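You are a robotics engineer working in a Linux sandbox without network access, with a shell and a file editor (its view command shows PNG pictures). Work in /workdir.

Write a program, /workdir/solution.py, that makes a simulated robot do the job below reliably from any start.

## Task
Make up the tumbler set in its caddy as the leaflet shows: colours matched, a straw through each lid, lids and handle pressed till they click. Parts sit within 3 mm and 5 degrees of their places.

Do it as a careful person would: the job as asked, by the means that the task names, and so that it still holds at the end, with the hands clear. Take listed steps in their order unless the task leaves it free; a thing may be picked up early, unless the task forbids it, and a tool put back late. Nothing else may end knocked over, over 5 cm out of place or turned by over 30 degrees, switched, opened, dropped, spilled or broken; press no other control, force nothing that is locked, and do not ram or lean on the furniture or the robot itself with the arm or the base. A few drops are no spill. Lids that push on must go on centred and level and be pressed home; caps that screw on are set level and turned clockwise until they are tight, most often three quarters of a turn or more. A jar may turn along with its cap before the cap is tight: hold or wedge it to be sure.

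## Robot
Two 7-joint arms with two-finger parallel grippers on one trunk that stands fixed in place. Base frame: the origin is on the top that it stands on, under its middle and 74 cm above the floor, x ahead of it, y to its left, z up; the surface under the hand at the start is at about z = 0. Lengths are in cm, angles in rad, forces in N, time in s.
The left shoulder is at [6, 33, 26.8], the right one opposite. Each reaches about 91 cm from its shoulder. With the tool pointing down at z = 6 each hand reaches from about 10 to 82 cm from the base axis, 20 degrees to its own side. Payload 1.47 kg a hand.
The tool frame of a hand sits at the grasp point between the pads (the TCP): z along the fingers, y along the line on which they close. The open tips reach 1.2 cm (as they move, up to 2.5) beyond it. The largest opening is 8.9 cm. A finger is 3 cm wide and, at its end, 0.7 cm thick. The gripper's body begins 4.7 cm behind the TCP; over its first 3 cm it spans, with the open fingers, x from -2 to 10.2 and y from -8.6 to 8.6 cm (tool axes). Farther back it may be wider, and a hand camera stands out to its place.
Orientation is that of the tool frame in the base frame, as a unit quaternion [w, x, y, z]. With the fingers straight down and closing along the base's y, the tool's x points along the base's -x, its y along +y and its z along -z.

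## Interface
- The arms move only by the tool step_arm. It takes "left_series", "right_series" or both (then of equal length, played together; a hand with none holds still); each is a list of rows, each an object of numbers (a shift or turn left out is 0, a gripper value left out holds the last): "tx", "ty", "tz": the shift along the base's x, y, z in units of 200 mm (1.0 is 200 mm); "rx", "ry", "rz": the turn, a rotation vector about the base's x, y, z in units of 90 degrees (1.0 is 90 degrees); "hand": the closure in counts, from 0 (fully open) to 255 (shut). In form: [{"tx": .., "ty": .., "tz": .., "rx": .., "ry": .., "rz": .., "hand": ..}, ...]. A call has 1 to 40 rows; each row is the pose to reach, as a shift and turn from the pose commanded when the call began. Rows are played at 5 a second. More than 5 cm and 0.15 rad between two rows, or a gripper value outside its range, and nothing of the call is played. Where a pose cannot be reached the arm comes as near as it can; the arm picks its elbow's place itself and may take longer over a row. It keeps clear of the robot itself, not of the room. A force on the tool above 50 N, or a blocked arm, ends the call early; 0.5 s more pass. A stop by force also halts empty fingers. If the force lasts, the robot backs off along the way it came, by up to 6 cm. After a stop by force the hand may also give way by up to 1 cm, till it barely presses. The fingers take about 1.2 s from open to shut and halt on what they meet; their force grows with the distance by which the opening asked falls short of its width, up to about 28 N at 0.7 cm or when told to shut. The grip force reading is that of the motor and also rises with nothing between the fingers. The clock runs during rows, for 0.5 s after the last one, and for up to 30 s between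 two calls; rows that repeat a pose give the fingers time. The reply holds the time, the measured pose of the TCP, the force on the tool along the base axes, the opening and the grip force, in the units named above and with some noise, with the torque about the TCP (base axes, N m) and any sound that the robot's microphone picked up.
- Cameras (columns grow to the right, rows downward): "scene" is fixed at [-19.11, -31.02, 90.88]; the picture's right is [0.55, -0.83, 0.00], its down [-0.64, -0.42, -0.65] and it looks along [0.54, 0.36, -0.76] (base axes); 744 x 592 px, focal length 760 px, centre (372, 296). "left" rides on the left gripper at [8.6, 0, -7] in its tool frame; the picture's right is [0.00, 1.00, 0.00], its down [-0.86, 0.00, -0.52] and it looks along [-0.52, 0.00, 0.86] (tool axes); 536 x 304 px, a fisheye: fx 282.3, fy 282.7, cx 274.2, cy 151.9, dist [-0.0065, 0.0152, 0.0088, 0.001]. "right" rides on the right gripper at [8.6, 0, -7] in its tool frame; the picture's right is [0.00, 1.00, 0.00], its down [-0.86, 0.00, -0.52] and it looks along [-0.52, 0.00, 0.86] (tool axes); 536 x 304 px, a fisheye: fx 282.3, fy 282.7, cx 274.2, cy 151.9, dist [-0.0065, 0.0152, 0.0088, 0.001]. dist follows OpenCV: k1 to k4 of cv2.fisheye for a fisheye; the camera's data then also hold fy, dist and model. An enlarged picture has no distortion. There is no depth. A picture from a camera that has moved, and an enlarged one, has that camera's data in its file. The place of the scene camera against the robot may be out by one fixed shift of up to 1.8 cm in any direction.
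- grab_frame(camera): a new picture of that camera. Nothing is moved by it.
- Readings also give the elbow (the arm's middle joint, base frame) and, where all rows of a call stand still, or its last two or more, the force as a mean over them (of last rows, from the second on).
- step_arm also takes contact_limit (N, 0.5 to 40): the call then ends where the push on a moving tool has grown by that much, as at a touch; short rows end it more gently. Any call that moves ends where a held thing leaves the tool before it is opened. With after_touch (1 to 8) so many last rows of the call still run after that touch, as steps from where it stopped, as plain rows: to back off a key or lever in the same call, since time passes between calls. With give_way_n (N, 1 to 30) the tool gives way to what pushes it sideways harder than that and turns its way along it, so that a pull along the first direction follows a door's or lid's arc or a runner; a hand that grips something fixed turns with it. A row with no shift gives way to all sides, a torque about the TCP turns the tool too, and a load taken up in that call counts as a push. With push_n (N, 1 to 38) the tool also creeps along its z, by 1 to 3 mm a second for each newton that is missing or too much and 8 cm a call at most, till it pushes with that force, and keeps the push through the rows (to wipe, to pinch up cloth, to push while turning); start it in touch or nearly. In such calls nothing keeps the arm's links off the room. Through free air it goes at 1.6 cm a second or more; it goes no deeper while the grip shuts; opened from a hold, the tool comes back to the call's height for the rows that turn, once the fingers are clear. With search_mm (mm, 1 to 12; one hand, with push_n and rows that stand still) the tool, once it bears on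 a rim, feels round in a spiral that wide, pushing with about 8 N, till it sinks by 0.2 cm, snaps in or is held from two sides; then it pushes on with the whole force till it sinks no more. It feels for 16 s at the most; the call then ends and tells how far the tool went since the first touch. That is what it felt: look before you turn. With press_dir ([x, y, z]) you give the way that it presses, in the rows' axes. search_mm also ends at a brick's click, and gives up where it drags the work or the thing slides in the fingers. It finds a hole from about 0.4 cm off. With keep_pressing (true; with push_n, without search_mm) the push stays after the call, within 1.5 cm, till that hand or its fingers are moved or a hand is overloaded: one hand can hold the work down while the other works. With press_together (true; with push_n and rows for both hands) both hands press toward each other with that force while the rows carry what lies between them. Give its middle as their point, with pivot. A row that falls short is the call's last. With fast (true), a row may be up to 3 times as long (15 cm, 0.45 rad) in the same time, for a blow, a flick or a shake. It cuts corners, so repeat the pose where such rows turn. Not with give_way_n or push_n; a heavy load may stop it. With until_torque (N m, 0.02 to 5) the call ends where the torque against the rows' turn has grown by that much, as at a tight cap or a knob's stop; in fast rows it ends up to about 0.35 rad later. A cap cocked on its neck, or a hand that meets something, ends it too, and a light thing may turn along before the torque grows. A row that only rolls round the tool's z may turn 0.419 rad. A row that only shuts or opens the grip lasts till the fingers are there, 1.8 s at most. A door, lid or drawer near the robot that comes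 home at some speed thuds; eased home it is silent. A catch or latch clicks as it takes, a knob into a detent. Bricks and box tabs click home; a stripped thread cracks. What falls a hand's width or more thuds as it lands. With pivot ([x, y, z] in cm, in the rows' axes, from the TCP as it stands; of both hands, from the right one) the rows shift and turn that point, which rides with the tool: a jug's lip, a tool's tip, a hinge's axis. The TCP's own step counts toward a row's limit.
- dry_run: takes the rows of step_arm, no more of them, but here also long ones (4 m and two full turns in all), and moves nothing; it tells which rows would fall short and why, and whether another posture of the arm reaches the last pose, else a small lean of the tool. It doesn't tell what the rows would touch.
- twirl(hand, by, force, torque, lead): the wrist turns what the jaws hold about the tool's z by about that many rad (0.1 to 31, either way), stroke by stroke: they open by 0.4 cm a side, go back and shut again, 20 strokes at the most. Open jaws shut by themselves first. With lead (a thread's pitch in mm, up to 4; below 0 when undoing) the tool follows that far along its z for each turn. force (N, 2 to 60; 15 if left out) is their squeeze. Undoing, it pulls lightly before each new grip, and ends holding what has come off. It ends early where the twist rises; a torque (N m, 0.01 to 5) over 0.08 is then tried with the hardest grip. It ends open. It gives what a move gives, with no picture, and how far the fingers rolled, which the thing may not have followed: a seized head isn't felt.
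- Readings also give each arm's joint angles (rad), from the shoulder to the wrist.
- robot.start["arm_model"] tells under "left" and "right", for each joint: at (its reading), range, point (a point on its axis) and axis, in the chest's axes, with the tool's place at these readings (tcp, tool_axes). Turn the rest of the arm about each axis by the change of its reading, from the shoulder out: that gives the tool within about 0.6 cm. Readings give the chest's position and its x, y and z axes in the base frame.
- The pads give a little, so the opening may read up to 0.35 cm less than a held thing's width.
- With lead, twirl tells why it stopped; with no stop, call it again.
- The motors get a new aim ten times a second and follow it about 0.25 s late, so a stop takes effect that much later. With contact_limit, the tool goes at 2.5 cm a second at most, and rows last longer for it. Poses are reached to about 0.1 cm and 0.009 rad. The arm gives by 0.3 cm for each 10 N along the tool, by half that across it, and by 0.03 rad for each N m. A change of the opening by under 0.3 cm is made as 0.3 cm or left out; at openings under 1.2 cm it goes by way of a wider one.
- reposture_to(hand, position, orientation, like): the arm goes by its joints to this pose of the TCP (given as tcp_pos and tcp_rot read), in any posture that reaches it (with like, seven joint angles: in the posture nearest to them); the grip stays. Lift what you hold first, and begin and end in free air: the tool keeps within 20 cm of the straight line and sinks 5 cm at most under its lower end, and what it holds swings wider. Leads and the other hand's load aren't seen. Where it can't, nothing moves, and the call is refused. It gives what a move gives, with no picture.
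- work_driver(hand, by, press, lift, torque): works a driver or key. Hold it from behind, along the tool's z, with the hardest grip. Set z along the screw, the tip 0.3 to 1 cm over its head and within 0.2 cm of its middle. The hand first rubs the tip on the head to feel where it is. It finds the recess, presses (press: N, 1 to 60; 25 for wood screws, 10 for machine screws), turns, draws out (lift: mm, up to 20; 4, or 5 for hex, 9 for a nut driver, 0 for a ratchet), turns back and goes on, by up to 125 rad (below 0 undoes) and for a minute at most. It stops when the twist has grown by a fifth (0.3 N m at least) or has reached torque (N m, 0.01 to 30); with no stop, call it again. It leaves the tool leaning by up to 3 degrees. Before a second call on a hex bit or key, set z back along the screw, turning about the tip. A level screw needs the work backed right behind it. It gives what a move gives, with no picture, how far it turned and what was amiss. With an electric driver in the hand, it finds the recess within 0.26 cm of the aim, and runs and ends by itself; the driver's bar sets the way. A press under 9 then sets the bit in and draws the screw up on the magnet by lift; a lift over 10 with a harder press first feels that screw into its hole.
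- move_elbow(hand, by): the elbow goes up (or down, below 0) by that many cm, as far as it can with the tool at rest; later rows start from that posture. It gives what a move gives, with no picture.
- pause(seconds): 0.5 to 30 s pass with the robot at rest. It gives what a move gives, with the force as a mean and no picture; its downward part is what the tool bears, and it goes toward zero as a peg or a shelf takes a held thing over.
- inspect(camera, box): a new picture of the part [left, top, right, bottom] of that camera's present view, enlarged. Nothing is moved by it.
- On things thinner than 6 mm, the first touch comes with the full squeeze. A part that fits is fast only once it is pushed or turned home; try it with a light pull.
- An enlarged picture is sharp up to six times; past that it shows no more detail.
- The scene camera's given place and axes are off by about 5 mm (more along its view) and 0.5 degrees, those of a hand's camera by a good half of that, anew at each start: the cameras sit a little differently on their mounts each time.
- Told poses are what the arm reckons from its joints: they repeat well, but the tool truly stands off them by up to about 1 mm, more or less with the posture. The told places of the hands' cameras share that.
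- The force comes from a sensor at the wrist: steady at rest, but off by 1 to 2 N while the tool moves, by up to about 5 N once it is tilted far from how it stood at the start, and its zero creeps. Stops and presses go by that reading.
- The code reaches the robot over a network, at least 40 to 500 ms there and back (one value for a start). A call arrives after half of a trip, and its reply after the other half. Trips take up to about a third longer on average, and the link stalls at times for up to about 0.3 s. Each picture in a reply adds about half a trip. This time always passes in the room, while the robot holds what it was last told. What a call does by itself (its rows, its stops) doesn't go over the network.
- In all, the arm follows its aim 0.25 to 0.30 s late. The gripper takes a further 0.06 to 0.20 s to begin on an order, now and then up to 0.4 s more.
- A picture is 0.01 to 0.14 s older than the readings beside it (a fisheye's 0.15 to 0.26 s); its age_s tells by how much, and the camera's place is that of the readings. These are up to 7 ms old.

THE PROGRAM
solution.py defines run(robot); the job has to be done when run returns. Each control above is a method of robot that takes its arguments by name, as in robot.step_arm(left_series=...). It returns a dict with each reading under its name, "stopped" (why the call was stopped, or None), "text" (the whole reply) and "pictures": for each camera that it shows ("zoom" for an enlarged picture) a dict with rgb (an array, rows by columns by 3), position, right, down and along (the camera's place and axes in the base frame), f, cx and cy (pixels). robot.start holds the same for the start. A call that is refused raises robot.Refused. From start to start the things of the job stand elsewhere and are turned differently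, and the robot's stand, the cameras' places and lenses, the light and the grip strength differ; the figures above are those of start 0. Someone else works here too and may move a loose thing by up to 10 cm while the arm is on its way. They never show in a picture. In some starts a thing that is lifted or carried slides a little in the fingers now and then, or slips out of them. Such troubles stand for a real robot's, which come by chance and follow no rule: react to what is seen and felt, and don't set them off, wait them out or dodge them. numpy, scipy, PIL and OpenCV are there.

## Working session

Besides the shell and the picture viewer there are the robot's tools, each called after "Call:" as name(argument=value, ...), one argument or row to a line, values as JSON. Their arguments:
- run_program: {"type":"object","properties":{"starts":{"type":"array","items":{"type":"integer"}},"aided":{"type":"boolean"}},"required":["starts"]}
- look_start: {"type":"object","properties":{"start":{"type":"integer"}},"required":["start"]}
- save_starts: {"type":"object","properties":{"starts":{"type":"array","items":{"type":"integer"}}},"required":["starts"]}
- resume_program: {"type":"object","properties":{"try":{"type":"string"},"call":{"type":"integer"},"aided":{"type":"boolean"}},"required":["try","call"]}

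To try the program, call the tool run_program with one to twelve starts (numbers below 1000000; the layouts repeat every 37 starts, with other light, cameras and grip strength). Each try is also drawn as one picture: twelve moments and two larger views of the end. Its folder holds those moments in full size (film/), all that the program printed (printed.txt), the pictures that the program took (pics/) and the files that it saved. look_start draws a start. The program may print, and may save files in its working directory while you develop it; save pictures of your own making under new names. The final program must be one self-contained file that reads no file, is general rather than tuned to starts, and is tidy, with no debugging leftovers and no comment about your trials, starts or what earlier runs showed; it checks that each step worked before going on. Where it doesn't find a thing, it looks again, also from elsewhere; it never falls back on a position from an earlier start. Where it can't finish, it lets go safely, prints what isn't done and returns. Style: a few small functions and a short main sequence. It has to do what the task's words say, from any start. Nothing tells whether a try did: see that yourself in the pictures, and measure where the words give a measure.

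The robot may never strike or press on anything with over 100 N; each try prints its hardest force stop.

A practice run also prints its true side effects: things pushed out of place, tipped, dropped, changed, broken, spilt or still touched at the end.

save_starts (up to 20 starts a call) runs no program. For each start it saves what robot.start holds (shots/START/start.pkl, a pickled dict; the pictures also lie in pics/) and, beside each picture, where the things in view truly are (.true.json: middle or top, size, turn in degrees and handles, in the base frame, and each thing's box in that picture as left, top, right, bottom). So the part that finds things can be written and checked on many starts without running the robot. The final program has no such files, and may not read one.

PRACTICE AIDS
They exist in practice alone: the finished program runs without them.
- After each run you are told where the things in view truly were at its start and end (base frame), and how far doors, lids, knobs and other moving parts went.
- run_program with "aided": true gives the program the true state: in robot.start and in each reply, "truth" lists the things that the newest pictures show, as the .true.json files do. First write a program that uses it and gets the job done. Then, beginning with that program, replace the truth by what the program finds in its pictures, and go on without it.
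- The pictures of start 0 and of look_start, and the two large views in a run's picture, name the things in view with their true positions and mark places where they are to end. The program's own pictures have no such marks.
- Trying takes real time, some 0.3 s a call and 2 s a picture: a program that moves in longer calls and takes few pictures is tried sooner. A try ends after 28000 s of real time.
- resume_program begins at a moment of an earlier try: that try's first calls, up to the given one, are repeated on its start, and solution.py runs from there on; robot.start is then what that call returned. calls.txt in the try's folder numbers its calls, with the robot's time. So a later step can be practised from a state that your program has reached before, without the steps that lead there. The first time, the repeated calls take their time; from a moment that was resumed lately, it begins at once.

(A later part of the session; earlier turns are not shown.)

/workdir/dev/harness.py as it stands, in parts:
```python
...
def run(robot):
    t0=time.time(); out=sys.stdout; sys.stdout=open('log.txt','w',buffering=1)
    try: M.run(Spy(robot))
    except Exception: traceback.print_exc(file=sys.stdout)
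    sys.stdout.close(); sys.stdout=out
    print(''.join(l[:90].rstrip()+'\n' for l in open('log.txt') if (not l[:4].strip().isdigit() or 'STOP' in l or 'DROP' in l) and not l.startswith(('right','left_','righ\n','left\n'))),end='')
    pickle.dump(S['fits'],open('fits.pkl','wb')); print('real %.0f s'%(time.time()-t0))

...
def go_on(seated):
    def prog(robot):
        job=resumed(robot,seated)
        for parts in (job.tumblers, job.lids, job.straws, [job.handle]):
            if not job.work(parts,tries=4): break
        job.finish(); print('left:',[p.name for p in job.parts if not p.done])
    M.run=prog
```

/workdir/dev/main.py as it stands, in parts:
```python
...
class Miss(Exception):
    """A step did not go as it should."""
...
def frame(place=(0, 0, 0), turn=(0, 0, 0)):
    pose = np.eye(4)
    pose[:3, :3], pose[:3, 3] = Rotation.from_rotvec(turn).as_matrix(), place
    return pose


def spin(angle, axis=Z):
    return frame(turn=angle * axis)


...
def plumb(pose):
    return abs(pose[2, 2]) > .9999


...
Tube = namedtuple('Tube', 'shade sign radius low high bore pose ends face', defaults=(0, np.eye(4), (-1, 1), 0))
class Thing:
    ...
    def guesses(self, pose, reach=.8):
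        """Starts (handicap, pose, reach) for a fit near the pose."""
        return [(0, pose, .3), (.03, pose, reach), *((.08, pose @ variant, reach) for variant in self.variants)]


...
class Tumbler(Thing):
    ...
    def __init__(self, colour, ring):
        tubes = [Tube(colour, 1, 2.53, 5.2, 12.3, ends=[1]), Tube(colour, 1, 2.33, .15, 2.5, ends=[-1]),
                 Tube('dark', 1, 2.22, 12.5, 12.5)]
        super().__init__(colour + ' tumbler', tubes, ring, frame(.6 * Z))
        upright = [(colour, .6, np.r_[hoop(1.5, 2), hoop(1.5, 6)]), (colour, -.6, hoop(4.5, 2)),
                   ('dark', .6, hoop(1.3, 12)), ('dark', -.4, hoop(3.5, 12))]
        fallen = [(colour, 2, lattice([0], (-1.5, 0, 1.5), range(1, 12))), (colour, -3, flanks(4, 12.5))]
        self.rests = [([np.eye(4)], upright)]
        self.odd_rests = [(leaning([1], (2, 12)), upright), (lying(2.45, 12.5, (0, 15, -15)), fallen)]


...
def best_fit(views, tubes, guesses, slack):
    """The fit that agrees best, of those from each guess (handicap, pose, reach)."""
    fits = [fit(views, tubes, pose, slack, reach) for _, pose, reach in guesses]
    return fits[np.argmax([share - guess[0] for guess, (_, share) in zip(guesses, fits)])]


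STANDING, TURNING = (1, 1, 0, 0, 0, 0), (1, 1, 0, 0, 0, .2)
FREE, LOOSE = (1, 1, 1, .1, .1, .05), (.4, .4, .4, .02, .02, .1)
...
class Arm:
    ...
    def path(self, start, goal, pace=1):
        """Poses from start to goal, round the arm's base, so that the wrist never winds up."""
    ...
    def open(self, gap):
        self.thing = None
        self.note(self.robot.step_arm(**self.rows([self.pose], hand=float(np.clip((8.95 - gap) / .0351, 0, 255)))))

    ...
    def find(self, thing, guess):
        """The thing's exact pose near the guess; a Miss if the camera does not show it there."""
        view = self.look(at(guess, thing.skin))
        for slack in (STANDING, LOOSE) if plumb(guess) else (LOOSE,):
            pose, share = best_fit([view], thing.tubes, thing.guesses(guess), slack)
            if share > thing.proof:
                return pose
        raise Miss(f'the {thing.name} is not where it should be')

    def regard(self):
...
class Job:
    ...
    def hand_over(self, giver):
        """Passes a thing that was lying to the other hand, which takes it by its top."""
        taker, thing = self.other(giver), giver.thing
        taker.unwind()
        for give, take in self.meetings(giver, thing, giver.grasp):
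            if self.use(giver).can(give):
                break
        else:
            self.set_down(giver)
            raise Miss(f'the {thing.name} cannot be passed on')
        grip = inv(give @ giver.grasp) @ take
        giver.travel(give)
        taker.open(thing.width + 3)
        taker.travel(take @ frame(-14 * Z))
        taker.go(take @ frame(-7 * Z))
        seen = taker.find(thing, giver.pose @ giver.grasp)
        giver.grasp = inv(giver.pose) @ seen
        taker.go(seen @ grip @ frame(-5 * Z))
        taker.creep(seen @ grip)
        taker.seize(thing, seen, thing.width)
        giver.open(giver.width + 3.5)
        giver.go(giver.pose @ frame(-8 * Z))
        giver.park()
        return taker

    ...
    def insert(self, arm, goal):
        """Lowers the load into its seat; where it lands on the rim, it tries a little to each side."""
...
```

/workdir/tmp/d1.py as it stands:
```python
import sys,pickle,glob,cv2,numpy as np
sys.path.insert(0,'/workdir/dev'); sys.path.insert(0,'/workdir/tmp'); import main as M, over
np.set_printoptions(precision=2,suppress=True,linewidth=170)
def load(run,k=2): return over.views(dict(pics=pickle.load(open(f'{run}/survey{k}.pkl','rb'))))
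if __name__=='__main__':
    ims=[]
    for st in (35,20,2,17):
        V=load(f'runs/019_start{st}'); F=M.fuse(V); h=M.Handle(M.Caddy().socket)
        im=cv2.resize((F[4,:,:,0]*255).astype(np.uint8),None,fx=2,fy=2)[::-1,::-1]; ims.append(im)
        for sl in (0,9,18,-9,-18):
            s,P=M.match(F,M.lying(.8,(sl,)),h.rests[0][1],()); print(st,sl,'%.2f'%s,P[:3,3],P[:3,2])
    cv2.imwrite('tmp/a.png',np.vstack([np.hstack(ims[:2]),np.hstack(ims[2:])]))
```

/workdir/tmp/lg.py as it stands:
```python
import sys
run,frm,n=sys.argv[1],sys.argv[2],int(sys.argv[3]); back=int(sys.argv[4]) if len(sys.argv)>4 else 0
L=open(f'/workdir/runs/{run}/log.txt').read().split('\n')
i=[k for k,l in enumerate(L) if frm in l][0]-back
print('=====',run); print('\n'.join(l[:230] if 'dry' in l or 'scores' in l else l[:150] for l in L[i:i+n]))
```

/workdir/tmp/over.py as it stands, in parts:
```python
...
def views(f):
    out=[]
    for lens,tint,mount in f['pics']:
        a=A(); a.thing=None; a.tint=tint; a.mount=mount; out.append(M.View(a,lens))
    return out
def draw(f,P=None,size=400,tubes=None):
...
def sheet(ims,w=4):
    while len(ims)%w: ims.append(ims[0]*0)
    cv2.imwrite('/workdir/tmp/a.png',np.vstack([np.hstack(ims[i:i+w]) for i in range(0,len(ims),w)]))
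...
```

```bash
cd /workdir && python tmp/lg.py 035_start30 'pick green' 24 3; cat > solution.py <<'E'
import sys
sys.path.insert(0,'/workdir/dev')
import harness as H
H.ONLY+=['green lid']
H.go_on(['tumbler','pink lid']); run=H.run
E
```

```text
===== 035_start30
  61   292   fit#12 seek q0.07 d[-0.46  0.51 -0.27] t[ 5.6 -0.7 -0.2] -> [38.59 17.24  2.83]
  61   292     scores dark120:1.25 dark600:0.96 dark600:0.45 dark600:0.41 green1:0.36 green24:0.65 green24:0.40 green24:0.40 green360:1.05 green360:1.02 green360:0.98 blue1:0.98 pink1:1.17 green1:1.21 blue1:1.20 line1:0.91 line1:0
  61   292     gt:(34.8,15.7 ax[-0.21 -0.05  0.98]) bt:(35.5,39.5) pl:(32.0,51.0) gl:(43.5,-8.0) bl:(35.0,29.0) ps:(34.0,-19.0) gs:(34.0,-14.0) bs:(33
  61   292 pick green tumbler
  61   292     costs [0.   0.01 0.02 0.04 0.09]
  67   310   fit#13 pick q0.64 d[-0.07  0.09  0.22] t[ 0.1 -0.2 -0. ] -> [34.8  15.6   1.41]
  69   315     touch left False [32.6  15.1  11.87] roll 4 tilt [0.11 0.03 0.  ] gap 6.72 F [-0.4  0.4  0.2] j [ 0.1 -0.4  0.6]
  70   315   fit#14 pick q0.55 d[-0.01  0.07  0.  ] t[ 0.2 -0.1  0. ] -> [34.81 15.53  1.41]
  71   317     seize left None [32.6 15.1 11.9] roll 4 tilt [0.11 0.03 0.  ] gap 4.76 F [-0.4  0.6  0.2] j [ 0.1 -0.4  0.6]
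  73   320 place left
  76   321   fit#15 place q0.87 d[-0.77  0.18  0.  ] t[ 0.  0. -0.] -> [33.7 14.5  0. ]
  77   321   fit#16 regard q0.73 d[-0.06  0.02  0.54] t[-0.  -3.7  0. ] -> [29.24 13.98 30.22]
  77   321     held green tumbler truth-est [ 0.02 -0.05 -0.06] tilt 5 est 5.4
  79   331      foot [-0.04  0.09  4.87]
  80   335     touch left True [33.79 14.47 11.92] roll -9 tilt [ 0.06  5.2  -0.  ] gap 4.79 F [-0.9  0.5  0.8] j [ 0.1 -0.2  0.5]
  80   335      foot [-0.   -0.05  0.05]
  83   339   fit#17 confirm q0.75 d[ 0.05 -0.06  0.  ] t[ 0.  0. -0.] -> [33.77 14.52  0.6 ]
left: ['blue tumbler', 'pink lid', 'green lid', 'blue lid', 'pink straw', 'green straw', 'blue straw', 'handle']
```

```bash
cd /workdir && cat > solution.py <<'E'
import sys
sys.path.insert(0,'/workdir/dev')
import harness as H, numpy as np
H.ONLY+=['tumbler']
def run(robot):
    rng=np.random.default_rng(int(robot.start['left_tcp_pos'][2]*100))
    H.DROP[str(rng.choice(['pink','green','blue']))+' tumbler']=rng.uniform(.7,2.2)
    H.run(robot)
E
cp solution.py tmp/stub_tdrop.py; sed -i "s/l\[:90\].rstrip()/l[:70].rstrip()/" dev/harness.py
```

```text
(no output)
```

Call:
run_program(
  starts=[0,3,5,7,11,14,16,22],
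  aided=true,
)

```text
start 0: the program ran to its end; ended at 323 s after 162 calls; force stops 0; side effects: none; picture: runs/036_start0/film.png
truly, at the start (base frame, cm): tumbler caddy middle [18.9, 14.2, 2.0], turned -85.0 degrees; straw tumbler middle [42.3, 51.8, 6.3], turned 105.0 degrees; steel straw middle [23.0, -12.5, 9.4], turned -67.0 degrees; straw tumbler middle [24.8, 39.6, 6.3], turned -164.0 degrees; steel straw middle [24.9, -17.1, 9.4], turned -67.0 degrees; straw tumbler middle [28.3, 30.7, 6.3], turned -179.0 degrees; steel straw middle [26.8, -21.7, 9.4], turned -67.0 degrees; straw lid middle [35.9, 2.7, 1.1], turned 173.0 degrees; straw lid middle [50.9, 39.4, 1.1], turned -123.0 degrees; straw lid middle [36.7, 21.3, 1.1], turned 57.0 degrees; caddy handle middle [39.2, -22.0, 0.8], turned -176.0 degrees; tumbler leaflet middle [61.4, 10.7, 13.3], turned -96.0 degrees; straw block middle [25.8, -19.4, 2.3], turned -67.0 degrees; tumbler box middle [60.9, 42.3, 9.5], turned -90.0 degrees
truly, at the end (base frame, cm): tumbler caddy middle [19.0, 14.2, 2.0], turned -84.0 degrees; straw tumbler middle [15.7, 19.0, 6.9], turned 5.0 degrees; steel straw middle [23.0, -12.5, 9.4], turned -67.0 degrees; straw tumbler middle [24.9, 14.8, 6.9], turned -174.0 degrees; steel straw middle [24.9, -17.1, 9.4], turned -67.0 degrees; straw tumbler middle [16.7, 9.0, 6.9], turned 96.0 degrees; steel straw middle [26.8, -21.7, 9.4], turned -67.0 degrees; straw lid middle [35.9, 2.7, 1.1], turned 173.0 degrees; straw lid middle [50.9, 39.4, 1.1], turned -123.0 degrees; straw lid middle [36.7, 21.3, 1.1], turned 57.0 degrees; caddy handle middle [39.2, -22.0, 0.8], turned -176.0 degrees
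 119   228 TEST DROP blue tumbler 2.2 [16.6   8.96 27.91]
Trouble: test drop
Not done: pink lid, green lid, blue lid, pink straw, green straw, blue
real 298 s

start 3: the program ran to its end; ended at 403 s after 191 calls; force stops 0; side effects: none; picture: runs/036_start3/film.png
truly, at the start (base frame, cm): tumbler caddy middle [34.8, 2.7, 2.0], turned 79.0 degrees; straw tumbler middle [20.8, 18.9, 6.3], turned 43.0 degrees; steel straw middle [32.3, -33.0, 9.4], turned -119.0 degrees; straw tumbler middle [11.9, 7.6, 6.3], turned -174.0 degrees; steel straw middle [29.9, -37.4, 9.4], turned -119.0 degrees; straw tumbler middle [45.1, 22.2, 6.3], turned -54.0 degrees; steel straw middle [27.4, -41.7, 9.4], turned -119.0 degrees; straw lid middle [41.2, -22.7, 1.1], turned -24.0 degrees; straw lid middle [11.5, -5.0, 1.1], turned 135.0 degrees; straw lid middle [28.4, -17.3, 1.1], turned -170.0 degrees; caddy handle middle [21.2, -15.9, 0.8], turned 129.0 degrees; tumbler leaflet middle [62.7, -10.0, 13.3], turned -88.0 degrees; straw block middle [28.7, -39.5, 2.3], turned -119.0 degrees; tumbler box middle [60.9, 22.3, 9.5], turned -90.0 degrees
truly, at the end (base frame, cm): tumbler caddy middle [34.9, 2.6, 2.0], turned 79.0 degrees; straw tumbler middle [36.8, -2.9, 6.9], turned 169.0 degrees; steel straw middle [32.3, -33.0, 9.4], turned -119.0 degrees; straw tumbler middle [29.2, 3.6, 6.9], turned -139.0 degrees; steel straw middle [29.9, -37.4, 9.4], turned -119.0 degrees; straw tumbler middle [38.7, 7.0, 6.9], turned -30.0 degrees; steel straw middle [27.4, -41.7, 9.4], turned -119.0 degrees; straw lid middle [41.2, -22.7, 1.1], turned -24.0 degrees; straw lid middle [11.5, -5.0, 1.1], turned 135.0 degrees; straw lid middle [27.9,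 -19.5, 1.1], turned -167.0 degrees; caddy handle middle [20.9, -16.1, 0.8], turned 127.0 degrees
  94   188 TEST DROP green tumbler 1.2 [31.92 -1.6  31.99]
Trouble: test drop
Not done: pink lid, green lid, blue lid, pink straw, green straw, blue
real 379 s

start 5: the program ran to its end; ended at 325 s after 162 calls; force stops 0; side effects: none; picture: runs/036_start5/film.png
truly, at the start (base frame, cm): tumbler caddy middle [30.3, 11.0, 2.0], turned 76.0 degrees; straw tumbler middle [27.4, 39.9, 6.3], turned 115.0 degrees; steel straw middle [36.1, -11.4, 9.4], turned -96.0 degrees; straw tumbler middle [6.8, -17.4, 6.3], turned 173.0 degrees; steel straw middle [35.6, -16.3, 9.4], turned -96.0 degrees; straw tumbler middle [33.8, 31.4, 6.3], turned 164.0 degrees; steel straw middle [35.1, -21.3, 9.4], turned -96.0 degrees; straw lid middle [17.1, -42.5, 1.1], turned -89.0 degrees; straw lid middle [6.2, 17.9, 1.1], turned 171.0 degrees; straw lid middle [13.4, 7.2, 1.1], turned 167.0 degrees; caddy handle middle [22.9, -14.8, 0.8], turned -39.0 degrees; tumbler box middle [55.9, 27.3, 9.5], turned -90.0 degrees; straw block middle [35.3, -18.8, 2.3], turned -96.0 degrees; tumbler leaflet middle [56.7, -9.0, 13.3], turned -86.0 degrees; tumbler box middle [65.0, 27.3, 9.5], turned -93.0 degrees; tumbler box middle [55.9, 36.2, 9.5], turned -91.0 degrees
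truly, at the end (base frame, cm): tumbler caddy middle [30.3, 10.9, 2.0], turned 77.0 degrees; straw tumbler middle [32.0, 5.3, 6.9], turned 55.0 degrees; steel straw middle [36.1, -11.4, 9.4], turned -96.0 degrees; straw tumbler middle [24.7, 12.2, 6.9], turned 99.0 degrees; steel straw middle [35.6, -16.3, 9.4], turned -96.0 degrees; straw tumbler middle [34.3, 15.1, 6.9], turned 124.0 degrees; steel straw middle [35.1, -21.3, 9.4], turned -96.0 degrees; straw lid middle [17.1, -42.5, 1.1], turned -89.0 degrees; straw lid middle [6.2, 17.9, 1.1], turned 171.0 degrees; straw lid middle [13.4, 7.2, 1.1], turned 167.0 degrees; caddy handle middle [22.9, -14.8, 0.8], turned -39.0 degrees
 121   234 TEST DROP blue tumbler 1.6 [34.47 15.08 20.25]
Trouble: test drop
Not done: pink lid, green lid, blue lid, pink straw, green straw, blue
real 295 s

start 7: the program ran to its end; ended at 374 s after 192 calls; force stops 0; side effects: none; picture: runs/036_start7/film.png
truly, at the start (base frame, cm): tumbler caddy middle [37.7, 3.7, 2.0], turned -89.0 degrees; straw tumbler middle [36.8, 44.7, 6.3], turned -91.0 degrees; steel straw middle [42.9, -15.2, 9.4], turned -100.0 degrees; straw tumbler middle [21.3, 39.2, 6.3], turned 68.0 degrees; steel straw middle [42.0, -20.1, 9.4], turned -100.0 degrees; straw tumbler middle [38.6, 21.2, 6.3], turned 5.0 degrees; steel straw middle [41.2, -25.0, 9.4], turned -100.0 degrees; straw lid middle [25.3, -19.2, 1.1], turned 138.0 degrees; straw lid middle [49.5, 31.0, 1.1], turned 146.0 degrees; straw lid middle [20.4, 9.5, 1.1], turned 152.0 degrees; caddy handle middle [16.4, -6.9, 0.8], turned -132.0 degrees; straw block middle [41.6, -22.6, 2.3], turned -100.0 degrees; tumbler leaflet middle [61.5, -3.6, 13.3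], turned -97.0 degrees; tumbler box middle [60.9, 37.3, 9.5], turned -90.0 degrees
truly, at the end (base frame, cm): tumbler caddy middle [37.8, 3.6, 2.0], turned -88.0 degrees; straw tumbler middle [34.8, 8.5, 6.9], turned -148.0 degrees; steel straw middle [42.9, -15.2, 9.4], turned -100.0 degrees; straw tumbler middle [43.5, 3.8, 6.9], turned -23.0 degrees; steel straw middle [42.0, -20.1, 9.4], turned -100.0 degrees; straw tumbler middle [35.0, -1.6, 6.9], turned -8.0 degrees; steel straw middle [41.2, -25.0, 9.4], turned -100.0 degrees; straw lid middle [25.3, -19.2, 1.1], turned 138.0 degrees; straw lid middle [49.5, 31.0, 1.1], turned 146.0 degrees; straw lid middle [15.5, 8.1, 1.1], turned 154.0 degrees; caddy handle middle [16.4, -6.9, 0.8], turned -132.0 degrees
  71   129 TEST DROP pink tumbler 1.0 [36.5   6.39 32.05]
Trouble: test drop
Not done: pink lid, green lid, blue lid, pink straw, green straw, blue
real 340 s

start 11: the program ran to its end; ended at 319 s after 157 calls; force stops 0; side effects: none; picture: runs/036_start11/film.png
truly, at the start (base frame, cm): tumbler caddy middle [35.4, 13.0, 2.0], turned 85.0 degrees; straw tumbler middle [15.2, 27.5, 6.3], turned 121.0 degrees; steel straw middle [44.1, -7.6, 9.4], turned -119.0 degrees; straw tumbler middle [32.3, 33.4, 6.3], turned -49.0 degrees; steel straw middle [41.6, -12.0, 9.4], turned -119.0 degrees; straw tumbler middle [41.9, 40.1, 6.3], turned 83.0 degrees; steel straw middle [39.2, -16.3, 9.4], turned -119.0 degrees; straw lid middle [11.6, -14.6, 1.1], turned 169.0 degrees; straw lid middle [21.8, 39.6, 1.1], turned 163.0 degrees; straw lid middle [15.0, -4.2, 1.1], turned -100.0 degrees; caddy handle middle [36.3, -31.2, 0.8], turned 118.0 degrees; tumbler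 leaflet middle [63.4, 3.6, 13.3], turned -87.0 degrees; straw block middle [40.4, -14.2, 2.3], turned -119.0 degrees
truly, at the end (base frame, cm): tumbler caddy middle [35.5, 13.0, 2.0], turned 85.0 degrees; straw tumbler middle [37.9, 7.7, 6.9], turned 101.0 degrees; steel straw middle [44.1, -7.6, 9.4], turned -119.0 degrees; straw tumbler middle [29.7, 13.5, 6.9], turned -84.0 degrees; steel straw middle [41.6, -12.0, 9.4], turned -119.0 degrees; straw tumbler middle [38.9, 17.7, 6.9], turned 10.0 degrees; steel straw middle [39.2, -16.3, 9.4], turned -119.0 degrees; straw lid middle [11.6, -14.6, 1.1], turned 169.0 degrees; straw lid middle [21.8, 39.6, 1.1], turned 163.0 degrees; straw lid middle [15.0, -4.2, 1.1], turned -100.0 degrees; caddy handle middle [36.3, -31.2, 0.8], turned 118.0 degrees
 117   229 TEST DROP blue tumbler 1.3 [38.85 17.63 24.18]
Trouble: test drop
Not done: pink lid, green lid, blue lid, pink straw, green straw, blue
real 284 s

start 14: the program ran to its end; ended at 510 s after 225 calls; force stops 0; side effects: none; picture: runs/036_start14/film.png
truly, at the start (base frame, cm): tumbler caddy middle [20.0, 5.0, 2.0], turned 88.0 degrees; straw tumbler middle [35.4, 14.5, 6.3], turned 34.0 degrees; steel straw middle [25.2, -11.5, 9.4], turned -87.0 degrees; straw tumbler middle [32.7, 35.6, 6.3], turned -157.0 degrees; steel straw middle [25.4, -16.5, 9.4], turned -87.0 degrees; straw tumbler middle [39.8, 53.4, 6.3], turned 65.0 degrees; steel straw middle [25.7, -21.5, 9.4], turned -87.0 degrees; straw lid middle [43.0, -9.1, 1.1], turned 70.0 degrees; straw lid middle [22.2, 36.9, 1.1], turned 156.0 degrees; straw lid middle [21.5, 25.9, 1.1], turned -97.0 degrees; caddy handle middle [42.9, -29.2, 0.8], turned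 114.0 degrees; straw block middle [25.6, -19.0, 2.3], turned -87.0 degrees; tumbler leaflet middle [60.7, 8.9, 13.3], turned -87.0 degrees
truly, at the end (base frame, cm): tumbler caddy middle [19.8, 4.8, 2.0], turned 88.0 degrees; straw tumbler middle [22.5, -0.2, 6.9], turned 11.0 degrees; steel straw middle [25.2, -11.5, 9.4], turned -87.0 degrees; straw tumbler middle [14.0, 5.0, 6.9], turned 142.0 degrees; steel straw middle [25.4, -16.5, 9.4], turned -87.0 degrees; straw tumbler middle [22.9, 9.8, 6.9], turned 4.0 degrees; steel straw middle [25.7, -21.5, 9.4], turned -87.0 degrees; straw lid middle [43.0, -9.1, 1.1], turned 70.0 degrees; straw lid middle [22.2, 36.9, 1.1], turned 156.0 degrees; straw lid middle [21.5, 25.9, 1.1], turned -97.0 degrees; caddy handle middle [42.9, -29.2, 0.8], turned 114.0 degrees
  96   199 TEST DROP green tumbler 1.6 [22.65 -0.03 20.25]
Trouble: test drop
Trouble: the green tumbler is not where it should be
Not done: pink lid, green lid, blue lid, pink straw, green straw, blue
real 429 s

start 16: the program ran to its end; ended at 583 s after 269 calls; force stops 1, the hardest at 55 N; side effects: none; picture: runs/036_start16/film.png
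truly, at the start (base frame, cm): tumbler caddy middle [27.4, 14.3, 2.0], turned -94.0 degrees; straw tumbler middle [29.4, 54.7, 6.3], turned -152.0 degrees; steel straw middle [28.6, -6.0, 9.4], turned -94.0 degrees; straw tumbler middle [16.1, 47.0, 6.3], turned -167.0 degrees; steel straw middle [28.2, -11.0, 9.4], turned -94.0 degrees; straw tumbler middle [23.2, 29.5, 6.3], turned -163.0 degrees; steel straw middle [27.9, -16.0, 9.4], turned -94.0 degrees; straw lid middle [14.6, -3.0, 1.1], turned 129.0 degrees; straw lid middle [7.3, 21.2, 1.1], turned 1.0 degrees; straw lid middle [31.9, 39.2, 1.1], turned -73.0 degrees; caddy handle middle [44.2, -25.2, 0.8], turned -44.0 degrees; straw block middle [28.1, -13.5, 2.3], turned -94.0 degrees; tumbler leaflet middle [52.7, 11.8, 13.3], turned -80.0 degrees
truly, at the end (base frame, cm): tumbler caddy middle [27.4, 14.2, 2.0], turned -94.0 degrees; straw tumbler middle [24.9, 19.4, 6.9], turned 130.0 degrees; steel straw middle [28.6, -6.1, 9.4], turned -94.0 degrees; straw tumbler middle [33.2, 13.7, 6.9], turned -124.0 degrees; steel straw middle [28.3, -11.1, 9.4], turned -94.0 degrees; straw tumbler middle [24.2, 9.4, 6.9], turned 147.0 degrees; steel straw middle [27.9, -16.1, 9.4], turned -94.0 degrees; straw lid middle [14.5, -3.1, 1.1], turned 129.0 degrees; straw lid middle [7.3, 21.2, 1.1], turned 1.0 degrees; straw lid middle [31.9, 39.2, 1.1], turned -73.0 degrees; caddy handle middle [44.2, -25.2, 0.8], turned -44.0 degrees
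  77   148 TEST DROP pink tumbler 0.9 [28.8  12.84 32.12]
Trouble: test drop
Trouble: the pink tumbler is not where it should be
 168   365 STOP stopped in row 13 (left hand): the force on the tool p
Trouble: the left hand did not get through: stopped in row 13 (left ha
Trouble: the right hand did not get through: out of reach
Not done: pink lid, green lid, blue lid, pink straw, green straw, blue
real 597 s

start 22: the program ran to its end; ended at 446 s after 221 calls; force stops 0; side effects: none; picture: runs/036_start22/film.png
truly, at the start (base frame, cm): tumbler caddy middle [38.3, 17.4, 2.0], turned -95.0 degrees; straw tumbler middle [36.9, 34.8, 6.3], turned 169.0 degrees; steel straw middle [33.5, -8.0, 9.4], turned -90.0 degrees; straw tumbler middle [22.6, 23.3, 6.3], turned 117.0 degrees; steel straw middle [33.5, -13.0, 9.4], turned -90.0 degrees; straw tumbler middle [44.7, 39.9, 6.3], turned -175.0 degrees; steel straw middle [33.5, -18.0, 9.4], turned -90.0 degrees; straw lid middle [42.8, -9.9, 1.1], turned -142.0 degrees; straw lid middle [19.5, 40.2, 1.1], turned -143.0 degrees; straw lid middle [43.9, 52.0, 1.1], turned -51.0 degrees; caddy handle middle [18.8, -14.5, 0.8], turned 26.0 degrees; tumbler leaflet middle [62.4, 13.9, 13.3], turned -85.0 degrees; straw block middle [33.5, -15.5, 2.3], turned -90.0 degrees; tumbler box middle [60.9, 42.3, 9.5], turned -90.0 degrees; tumbler box middle [70.0, 42.3, 9.5], turned -93.0 degrees; tumbler box middle [60.9, 51.2, 9.5], turned -91.0 degrees
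truly, at the end (base frame, cm): tumbler caddy middle [38.4, 17.3, 2.0], turned -95.0 degrees; straw tumbler middle [36.0, 22.6, 6.9], turned 145.0 degrees; steel straw middle [33.5, -8.1, 9.4], turned -90.0 degrees; straw tumbler middle [44.2, 16.8, 6.9], turned -14.0 degrees; steel straw middle [33.5, -13.1, 9.4], turned -90.0 degrees; straw tumbler middle [35.0, 12.5, 6.9], turned 90.0 degrees; steel straw middle [33.5, -18.1, 9.4], turned -90.0 degrees; straw lid middle [42.8, -9.9, 1.1], turned -142.0 degrees; straw lid middle [19.5, 40.2, 1.1], turned -143.0 degrees; straw lid middle [43.9, 52.0, 1.1], turned -51.0 degrees; caddy handle middle [18.8, -14.5, 0.8], turned 26.0 degrees
  70   138 STOP stopped in row 13 (left hand): the held thing left the
Trouble: the pink tumbler slipped out of the fingers
 133   265 TEST DROP pink tumbler 1.4 [44.02 16.84 24.47]
Trouble: test drop
Not done: pink lid, green lid, blue lid, pink straw, green straw, blue
real 405 s
```

```bash
cd /workdir && grep -h "after drop" runs/036_*/log.txt | sed "s/('mbler', //g" | cut -c1-150; grep -v "seek\|scores\|locate_caddy" runs/036_start16/log.txt | sed -n '/after drop/,/place/p' | cut -c1-190 | head -60
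```

```text
 123   235   after drop [[15.7, 19.0, 6.9], 0), [24.9, 14.8, 6.9], 0), [16.7, 9.0, 6.9], 0)]
 121   236   after drop [[37.9, 7.7, 6.9], 0), [29.7, 13.5, 6.9], 0), [38.9, 17.7, 6.9], 0)]
 100   207   after drop [[22.9, -0.6, 7.0], 6), [14.1, 5.1, 6.9], 0), [39.8, 53.4, 6.3], 0)]
  81   158   after drop [[29.4, 54.7, 6.3], 0), [23.7, -0.2, 2.4], 89), [23.2, 29.5, 6.3], 0)]
 137   272   after drop [[36.9, 34.8, 6.3], 0), [44.1, 16.9, 6.9], 0), [44.7, 39.9, 6.3], 0)]
  98   196   after drop [[28.7, -11.8, 3.7], 87), [29.1, 3.6, 6.9], 0), [45.1, 22.2, 6.3], 0)]
 125   241   after drop [[32.0, 5.3, 6.9], 0), [24.7, 12.2, 6.9], 0), [34.3, 15.1, 6.9], 0)]
  75   139   after drop [[36.8, 44.7, 6.3], 0), [25.2, 14.7, 2.4], 89), [38.6, 21.2, 6.3], 0)]
  81   158   after drop [('mbler', [29.4, 54.7, 6.3], 0), ('mbler', [23.7, -0.2, 2.4], 89), ('mbler', [23.2, 29.5, 6.3], 0)]
Trouble: test drop
  83   161 survey
 110   218     fallen [('mbler', [23.7, -0.2, 2.4], -83.0, 89), ('andle', [44.2, -25.2, 0.8], -44.0, 90)]
 110   218     pt:(17.4,-0.5 ax[ 1.    0.04 -0.08]) gt:(29.5,55.0) bt:(23.0,29.5) pl:(7.5,21.0) gl:(14.5,-3.5) bl:(32.0,39.0) ps:(28.5,-11.0) gs:(29.0,-6.5) bs:(28.0,-16.0) hh:(52.3,-17.1 ax
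 110   218 pick pink tumbler
 110   218     costs [0.58 0.62 0.64 0.68 1.1 ]
 115   243   fit#19 pick q0.51 d[-0.28 -0.01  0.31] t[0. 0. 0.] -> [17.77 -0.52  3.22]
 117   249     touch right False [22.52 -0.36  3.62] roll -61 tilt [ 0.22 -0.35  0.  ] gap 6.6 F [-0.2 -0.3 -0.3] j [0.6 0.1 0.5]
 118   249   fit#20 pick q0.53 d[-0.08 -0.02  0.16] t[-0.1 -0.  -0. ] -> [17.94 -0.54  3.29]
 119   251     seize right None [22.52 -0.34  3.62] roll -61 tilt [ 0.22 -0.35 -0.  ] gap 4.76 F [-0.2  0.6 -0.2] j [0.6 0.1 0.5]
 121   255 hand_over right
 128   270   fit#21 hand_over q0.37 d[ 0.25 -0.11 -0.12] t[-0.4 -0.6 -0. ] -> [33.41 -5.38 36.02]
Trouble: the pink tumbler is not where it should be
 129   272 survey
 157   333     fallen [('mbler', [29.2, -39.9, 38.8], -87.0, 89), ('andle', [44.2, -25.2, 0.8], -44.0, 90), ('mbler', [23.8, -17.5, 38.7], 56.0, 90), ('mbler', [19.8, -14.0, 38.7], 94.0, 89)
 157   333     pt:None gt:(29.5,54.5) bt:(23.0,29.5) pl:(7.5,21.0) gl:(14.5,-3.0) bl:(32.0,39.0) ps:(28.0,-16.5) gs:(28.5,-11.5) bs:(29.0,-6.5) hh:None
 157   333 hand_over right
 158   333 dry (r34 az-34 z40 roll-55 t-0,-0) (r41 az48 z40 roll43 t-3,-48) right hand would fall short: row 8 (row 8: joint 7 at its end (1 is at the shoulder); short by 1.8 cm and 1.41
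 159   333 dry (r34 az-34 z40 roll-55 t-0,-0) (r41 az48 z40 roll42 t-2,-48) right hand would fall short: row 8 (row 8: joint 7 at its end (1 is at the shoulder); short by 1.8 cm and 1.43
 167   362   fit#26 hand_over q0.47 d[ 0.26  0.16 12.1 ] t[ -0.  177.7  -0.3] -> [32.92  3.54 44.36]
 168   365 SHORT  [[1.902, 0.405, -1.367, 1.201, 0.159, 2.077, -1.545]]
 168   365 STOP stopped in row 13 (left hand): the force on the tool passed its limit at 55 N (the readings are from after the stop) (hand on the other arm); the commanded pose
Trouble: the left hand did not get through: stopped in row 13 (left hand): the force on the tool passed its limit at 55 N (the readings are from after the stop) (hand on the other arm); the 
 169   367 survey
Trouble: the right hand did not get through: out of reach
 171   373 survey
 172   374 SHORT  [[1.218, 0.634, -1.051, 0.377, 0.342, 2.543, -1.613]]
 173   376 reposture left [1.182, 0.553, -0.693, 0.45, 0.094, 2.496, -1.513]
 199   429     fallen [('mbler', [29.4, -41.1, 37.5], -118.0, 98), ('andle', [44.2, -25.2, 0.8], -44.0, 90), ('mbler', [23.7, -16.4, 40.0], 44.0, 91), ('mbler', [17.7, -12.0, 40.8], 93.0, 89
 199   429     pt:None gt:(29.5,55.0) bt:(23.0,29.5) pl:(7.5,21.0) gl:(14.5,-3.0) bl:(32.0,39.0) ps:(28.5,-6.5) gs:(28.0,-16.5) bs:(28.0,-11.5) hh:None
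 199   429 hand_over right
 205   451   fit#31 hand_over q0.83 d[-0.14  0.02  0.11] t[ 0.   1.2 -0. ] -> [33.45 -5.78 35.16]
 208   458     seize left None [33.    1.84 43.  ] roll 33 tilt [-41.66 -14.97   0.  ] gap 4.97 F [-0.3 -0.7 -0.2] j [ 1.5 -0.8 -0.6]
 212   467 place left
```

```bash
cd /workdir && grep -v "scores\|locate_caddy" runs/036_start14/log.txt | sed -n '/after drop/,/place/p' | grep -v "seek q0.[01]" | cut -c1-170 | head -40
```

```text
 100   207   after drop [('mbler', [22.9, -0.6, 7.0], 6), ('mbler', [14.1, 5.1, 6.9], 0), ('mbler', [39.8, 53.4, 6.3], 0)]
Trouble: test drop
 102   210 survey
 129   270     fallen [('mbler', [22.9, -0.6, 7.0], 25.0, 6), ('andle', [42.9, -29.2, 0.8], 114.0, 90)]
 129   270   fit#17 seek q0.48 d[ 0.02 -0.2   0.36] t[-0.3  0.1 -0.2] -> [ 32.41 -34.04   0.78]
 129   270   fit#20 seek q0.38 d[-0.12 -0.58 -0.23] t[-6.2  1.8 -0.1] -> [21.92 -0.37  0.78]
 129   270     gt:(21.9,-0.4) bt:(39.5,53.5) pl:(22.0,37.0) gl:(43.0,-9.5) bl:(21.5,26.0) ps:(25.5,-16.5) gs:(25.5,-21.5) bs:(25.0,-11.5) hh:(32.4,-34.0 ax[ 0.91  0.41 -0
 135   293   fit#24 confirm q0.53 d[1.07 0.15 0.  ] t[ 0.  0. -0.] -> [23.25 -1.01  0.6 ]
 135   293 pick green tumbler
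 135   293     costs [0.   0.01 0.02 0.02 0.05]
 143   313   fit#25 pick q0.50 d[ 0.31 -0.13  0.  ] t[ 0.  0. -0.] -> [23.28 -1.34  0.6 ]
 145   320     touch right False [23.34 -1.34 11.6 ] roll -1 tilt [ 0. -0. -0.] gap 6.69 F [-0.2 -0.7 -0.6] j [ 0.3 -0.3  0.8]
 146   320   fit#26 pick q0.32 d[ 0.07 -0.52  0.  ] t[ 0.  0. -0.] -> [22.86 -1.65  0.6 ]
 146   320   fit#27 pick q0.44 d[-0.28 -0.09  0.29] t[-0.1  0.1 -0. ] -> [23.07 -1.14  0.89]
Trouble: the green tumbler is not where it should be
 148   323 survey
 178   394     fallen [('mbler', [22.9, -0.6, 7.0], 25.0, 6), ('andle', [42.9, -29.2, 0.8], 114.0, 90)]
 178   394   fit#29 seek q0.59 d[ 0.05  0.   -0.11] t[-0.4 -0.5  0.5] -> [ 32.4  -34.04   0.75]
 178   394   fit#32 seek q0.38 d[-0.56 -0.26 -0.03] t[-2.2  6.   0.1] -> [22.74  0.56  0.99]
 178   394   fit#33 seek q0.43 d[-0.38 -0.3  -0.19] t[ 0.3 -8.5 -0.2] -> [21.99 -0.43  0.82]
 178   394     gt:(22.0,-0.4) bt:(39.5,54.0) pl:(22.0,37.0) gl:(43.0,-9.0) bl:(21.5,26.0) ps:(25.5,-16.5) gs:(25.0,-11.5) bs:(25.5,-21.5) hh:(32.4,-34.0 ax[0.91 0.41 0.01
 178   394 pick green tumbler
 178   394     costs [0.02 0.07 0.11 0.13 0.14]
 185   423   fit#37 pick q0.71 d[-0.14 -0.06  0.11] t[-0.2 -0.1 -0. ] -> [22.15 -0.45  0.92]
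 187   429     touch left False [23.23 -1.03 11.77] roll 18 tilt [ 0.11  0.04 -0.  ] gap 6.64 F [0.  0.2 0.4] j [ 0.8 -0.1  0.3]
 188   429   fit#38 pick q0.56 d[-0.06  0.02  0.02] t[-0.  0. -0.] -> [22.19 -0.5   0.93]
 189   432     seize left None [23.24 -1.   11.77] roll 18 tilt [-0.17 -0.19  0.  ] gap 4.84 F [0.2 0.  0.1] j [ 0.8 -0.1  0.3]
 191   435 place left
```

```bash
cd /workdir && cat > tmp/d26.py <<'E'
import sys; sys.path.insert(0,'/workdir/tmp')
from over import *
ims=[]
for a in sys.argv[1:]:
    run,ns=a.split(':'); ns=[int(n) for n in ns.split(',')]
    ims+=[im for f in pickle.load(open(f'/workdir/runs/{run}/fits.pkl','rb')) if f['n'] in ns for im in draw(f,size=380)]
sheet(ims,4)
E
python tmp/d26.py 036_start16:19,20,21,26,31 036_start14:24,25,26; grep "seek q0.[2-9]" runs/036_start16/log.txt | head -5 | cut -c1-120
```

```text
  57   115   fit#4 seek q0.67 d[-0.26  0.25  0.64] t[1.3 1.6 0.1] -> [ 52.26 -17.14   1.06]
  57   115   fit#5 seek q0.35 d[0.21 0.8  0.14] t[ 2.8 -0.7  0.3] -> [ 50.11 -15.52   3.7 ]
 110   218   fit#10 seek q0.63 d[-0.24  0.24  0.63] t[1.4 1.4 0.1] -> [ 52.26 -17.13   1.04]
 110   218   fit#16 seek q0.28 d[-0.51  0.48  0.02] t[6.9 4.4 0.1] -> [17.44 -0.52  2.96]
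 110   218   fit#17 seek q0.27 d[ 2.06  1.46 -0.08] t[ 8.6 -4.7  0.2] -> [17.6  -0.7   3.71]
```

View /workdir/tmp/a.png

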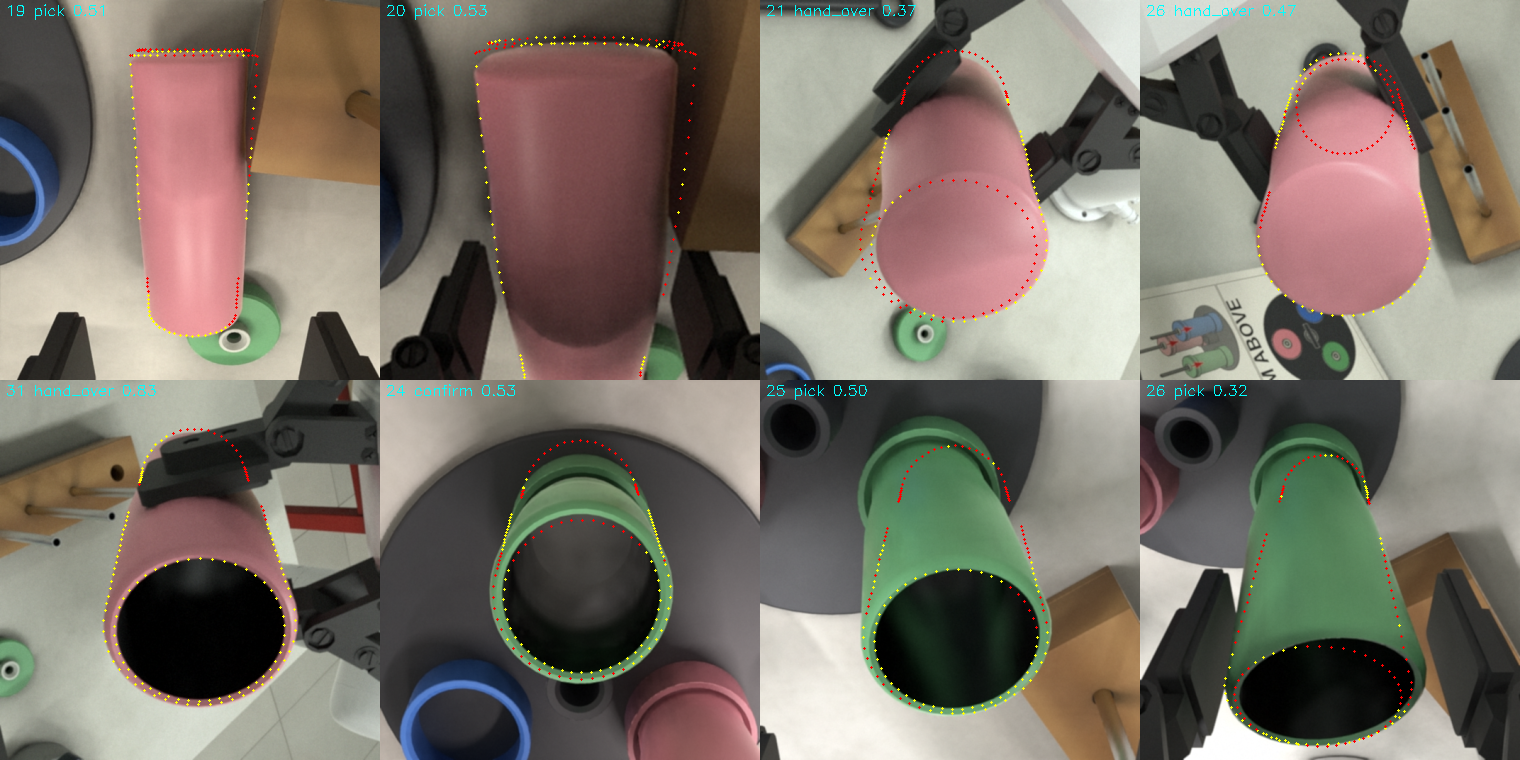

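```bash
cd /workdir && cat > tmp/d27.py <<'E'
import sys,glob; sys.path.insert(0,'/workdir/tmp')
from over import *
np.set_printoptions(precision=2,suppress=True,linewidth=170)
def flat(P):
    mid=M.at(P,6.25*M.Z); yaw=np.arctan2(P[1,2],P[0,2])
    return M.frame([*mid[:2],2.45],yaw*M.Z)@M.spin(90*M.DEG,M.Y)@M.frame(-6.25*M.Z)
for p in sorted(glob.glob('runs/0[23]*/fits.pkl')):
  for f in pickle.load(open(p,'rb')):
    if f['who']=='pick' and f['tubes'][0][2]==2.53 and abs(f['pose'][0][1][2,2])<.9:
        V=views(f); T=[M.Tube(*t) for t in f['tubes']]; g=f['pose'][0][1]; var=M.Tumbler.variants[0]
        r=[]
        for G in (g,flat(g)):
            r.append(' '.join('%.2f'%max(M.fit(V,T,G@v,M.LOOSE,reach)[1] for reach in (.3,.8)) for v in (np.eye(4),var)))
        FL=(.05,1,1,.1,.002,0)
        r.append(' '.join('%.2f'%max(M.fit(V,T,flat(flat(g)@v),FL,reach)[1] for reach in (.3,.8)) for v in (np.eye(4),var)))
        print(p[5:16],f['n'],'%.2f'%f['q'],'z%.1f ax%.2f'%(g[2,3],g[2,2]),' | '.join(r))
E
python tmp/d27.py
```

```text
020_start10 22 0.74 z2.3 ax0.00 0.74 0.40 | 0.75 0.39 | 0.74 0.41
020_start10 23 0.83 z2.3 ax-0.00 0.83 0.41 | 0.83 0.43 | 0.83 0.51
020_start13 19 0.66 z2.4 ax0.01 0.66 0.32 | 0.67 0.32 | 0.58 0.45
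020_start13 35 0.63 z2.3 ax0.02 0.63 0.35 | 0.66 0.33 | 0.52 0.42
020_start13 36 0.54 z2.6 ax0.02 0.54 0.52 | 0.53 0.51 | 0.45 0.63
020_start20 14 0.07 z2.6 ax0.03 0.07 0.08 | 0.10 0.08 | 0.11 0.10
020_start20 27 0.74 z2.2 ax0.03 0.74 0.35 | 0.73 0.36 | 0.74 0.45
020_start20 28 0.76 z2.5 ax0.04 0.76 0.39 | 0.83 0.45 | 0.70 0.53
027_start22 22 0.59 z2.1 ax0.04 0.59 0.40 | 0.60 0.40 | 0.56 0.36
027_start22 23 0.85 z2.3 ax0.04 0.85 0.45 | 0.78 0.49 | 0.74 0.46
030_start21 7 0.56 z2.4 ax-0.00 0.56 0.37 | 0.56 0.39 | 0.56 0.45
030_start21 8 0.64 z2.6 ax0.00 0.66 0.40 | 0.66 0.41 | 0.67 0.58
036_start16 19 0.51 z3.0 ax-0.08 0.52 0.56 | 0.50 0.56 | 0.46 0.41
036_start16 20 0.53 z3.2 ax-0.08 0.53 0.48 | 0.45 0.61 | 0.52 0.51
036_start22 18 0.72 z2.6 ax0.03 0.72 0.35 | 0.81 0.27 | 0.75 0.40
036_start22 19 0.83 z2.4 ax0.03 0.83 0.30 | 0.83 0.37 | 0.74 0.53
036_start3/ 33 0.59 z3.2 ax0.08 0.59 0.41 | 0.48 0.41 | 0.40 0.45
036_start3/ 34 0.58 z3.4 ax0.08 0.59 0.43 | 0.49 0.49 | 0.37 0.43
036_start7/ 18 0.59 z2.2 ax0.03 0.59 0.32 | 0.60 0.37 | 0.56 0.42
036_start7/ 19 0.61 z2.4 ax0.04 0.62 0.35 | 0.62 0.35 | 0.52 0.47
```

```bash
cd /workdir && python - <<'E'
p='dev/main.py'; s=open(p).read()
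def rep(a,b,n=1):
    global s
    assert s.count(a)==n,(s.count(a),a); s=s.replace(a,b)
rep("Tube('dark', 1, 2.22, 12.5, 12.5)]","Tube('dark', 1, 2.22, 12.5, 12.5, face=1)]")
rep('''        for slack in (STANDING, LOOSE) if plumb(guess) else (LOOSE,):
            pose, share = best_fit([view], thing.tubes, thing.guesses(guess), slack)
            if share > thing.proof:
                return pose
        raise Miss(f'the {thing.name} is not where it should be')
''','''        pose, share = best_fit([view], thing.tubes, thing.guesses(guess), STANDING if plumb(guess) else LOOSE)
        if plumb(guess) and share < 1.35 * thing.proof:
            askew, better = best_fit([view], thing.tubes, thing.guesses(pose), LOOSE)
            pose, share = (askew, better) if better > share + .1 else (pose, share)
        if share < thing.proof:
            raise Miss(f'the {thing.name} is not where it should be')
        return pose
''')
rep('''        seen = taker.find(thing, giver.pose @ giver.grasp)
        giver.grasp = inv(giver.pose) @ seen
''','''        seen = taker.find(thing, giver.pose @ giver.grasp)
        giver.grasp = inv(giver.pose) @ seen
        if (seen @ grip)[:3, 2] @ take[:3, 2] < .9:
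            raise Miss(f'the {thing.name} is held the other way round')
''')
open(p,'w').write(s)
E
sed -i 's/T=\[M.Tube(\*t) for t in f\[.tubes.\]\]/T=M.Tumbler(f["tubes"][0][0],None).tubes/; s/in (g,flat(g))/in (g,)/; /FL/d; s/f\[.who.\]==.pick./f["who"] in("pick","hand_over")/' tmp/d27.py && python tmp/d27.py | awk '{printf "%s %s %s>%s/%s;  ", $1,$2,$3,$6,$7}' | sed 's/start//g'; echo; python tmp/d24.py 036_start16:2 036_start3:2 036_start7:2 036_start22:2 020_start13:2 027_start21:2 | sed 's/[01]\.[0-9]*\/0\.[01][0-9]@[^ ]* *//g'
```

```text
020_10 22 0.74>0.74/0.60;  020_10 23 0.83>0.83/0.57;  020_10 24 0.83>0.84/0.32;  020_13 19 0.66>0.94/0.49;  020_13 35 0.63>0.96/0.53;  020_13 36 0.54>0.96/0.52;  020_13 37 0.86>0.86/0.45;  020_20 14 0.07>0.10/0.10;  020_20 27 0.74>0.74/0.54;  020_20 28 0.76>0.76/0.52;  020_20 29 0.91>0.91/0.41;  027_22 22 0.59>0.90/0.40;  027_22 23 0.85>1.00/0.45;  027_22 24 0.85>0.86/0.57;  030_21 7 0.56>0.85/0.37;  030_21 8 0.64>0.89/0.40;  030_21 9 0.84>0.84/0.42;  036_16 19 0.51>0.64/0.86;  036_16 20 0.53>0.53/0.63;  036_16 21 0.37>0.37/0.46;  036_16 26 0.47>0.37/0.55;  036_16 31 0.83>0.83/0.51;  036_22 18 0.72>0.72/0.51;  036_22 19 0.83>0.83/0.38;  036_22 20 0.85>0.85/0.57;  036_3/ 33 0.59>0.89/0.41;  036_3/ 34 0.58>0.81/0.43;  036_3/ 35 0.62>0.62/0.28;  036_7/ 18 0.59>0.90/0.32;  036_7/ 19 0.61>0.84/0.35;  036_7/ 20 0.82>0.83/0.37;  
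036_start16 2 t15 [('ler', [23.7, -0.2, 2.4], 89)]
     1.92/0.38@[23.6_-0.3__2.5]98 1.64/0.42@[23.8_-0.3__2.5]89 
036_start3 2 t18 [('ler', [28.7, -11.8, 3.7], 87)]
     1.90/0.37@[_28.6_-11.8___3.6]85 1.39/0.24@[_28.1_-13.8___3.8]91 0.94/0.45@[38.6__7.___2.4]2 0.59/0.48@[38.6__6.8__2.5]19 0.58/0.36@[_27.8_-19.4___1.3]2 
036_start7 2 t15 [('ler', [25.2, 14.7, 2.4], 89)]
     1.90/0.47@[25.1_14.7__2.4]89 0.96/0.24@[23.7_19.4__2.4]90 
036_start22 2 t15 [('ler', [40.4, -2.9, 2.4], 89)]
     0.48/0.30@[42.4_-4.8__7.3]160 0.45/0.21@[36.1_-3.7__7.3]166 1.85/0.68@[40.5_-3.___2.7]88 1.77/0.72@[40.5_-3.1__2.8]88 1.26/0.25@[42.8_-3.8__3.5]109
020_start13 2 t6 []
     1.77/0.50@[54.6_34.5__2.3]90 1.60/0.50@[54.5_34.5__2.4]90 1.43/0.49@[54.6_34.5__2.4]90
027_start21 2 t6 [('ler', [30.7, 67.8, 2.4], 89)]
     1.53/0.38@[31.__68.3__2.4]88 1.20/0.44@[31.__68.1__2.6]93 1.05/0.28@[31.7_69.3__3.7]108
```

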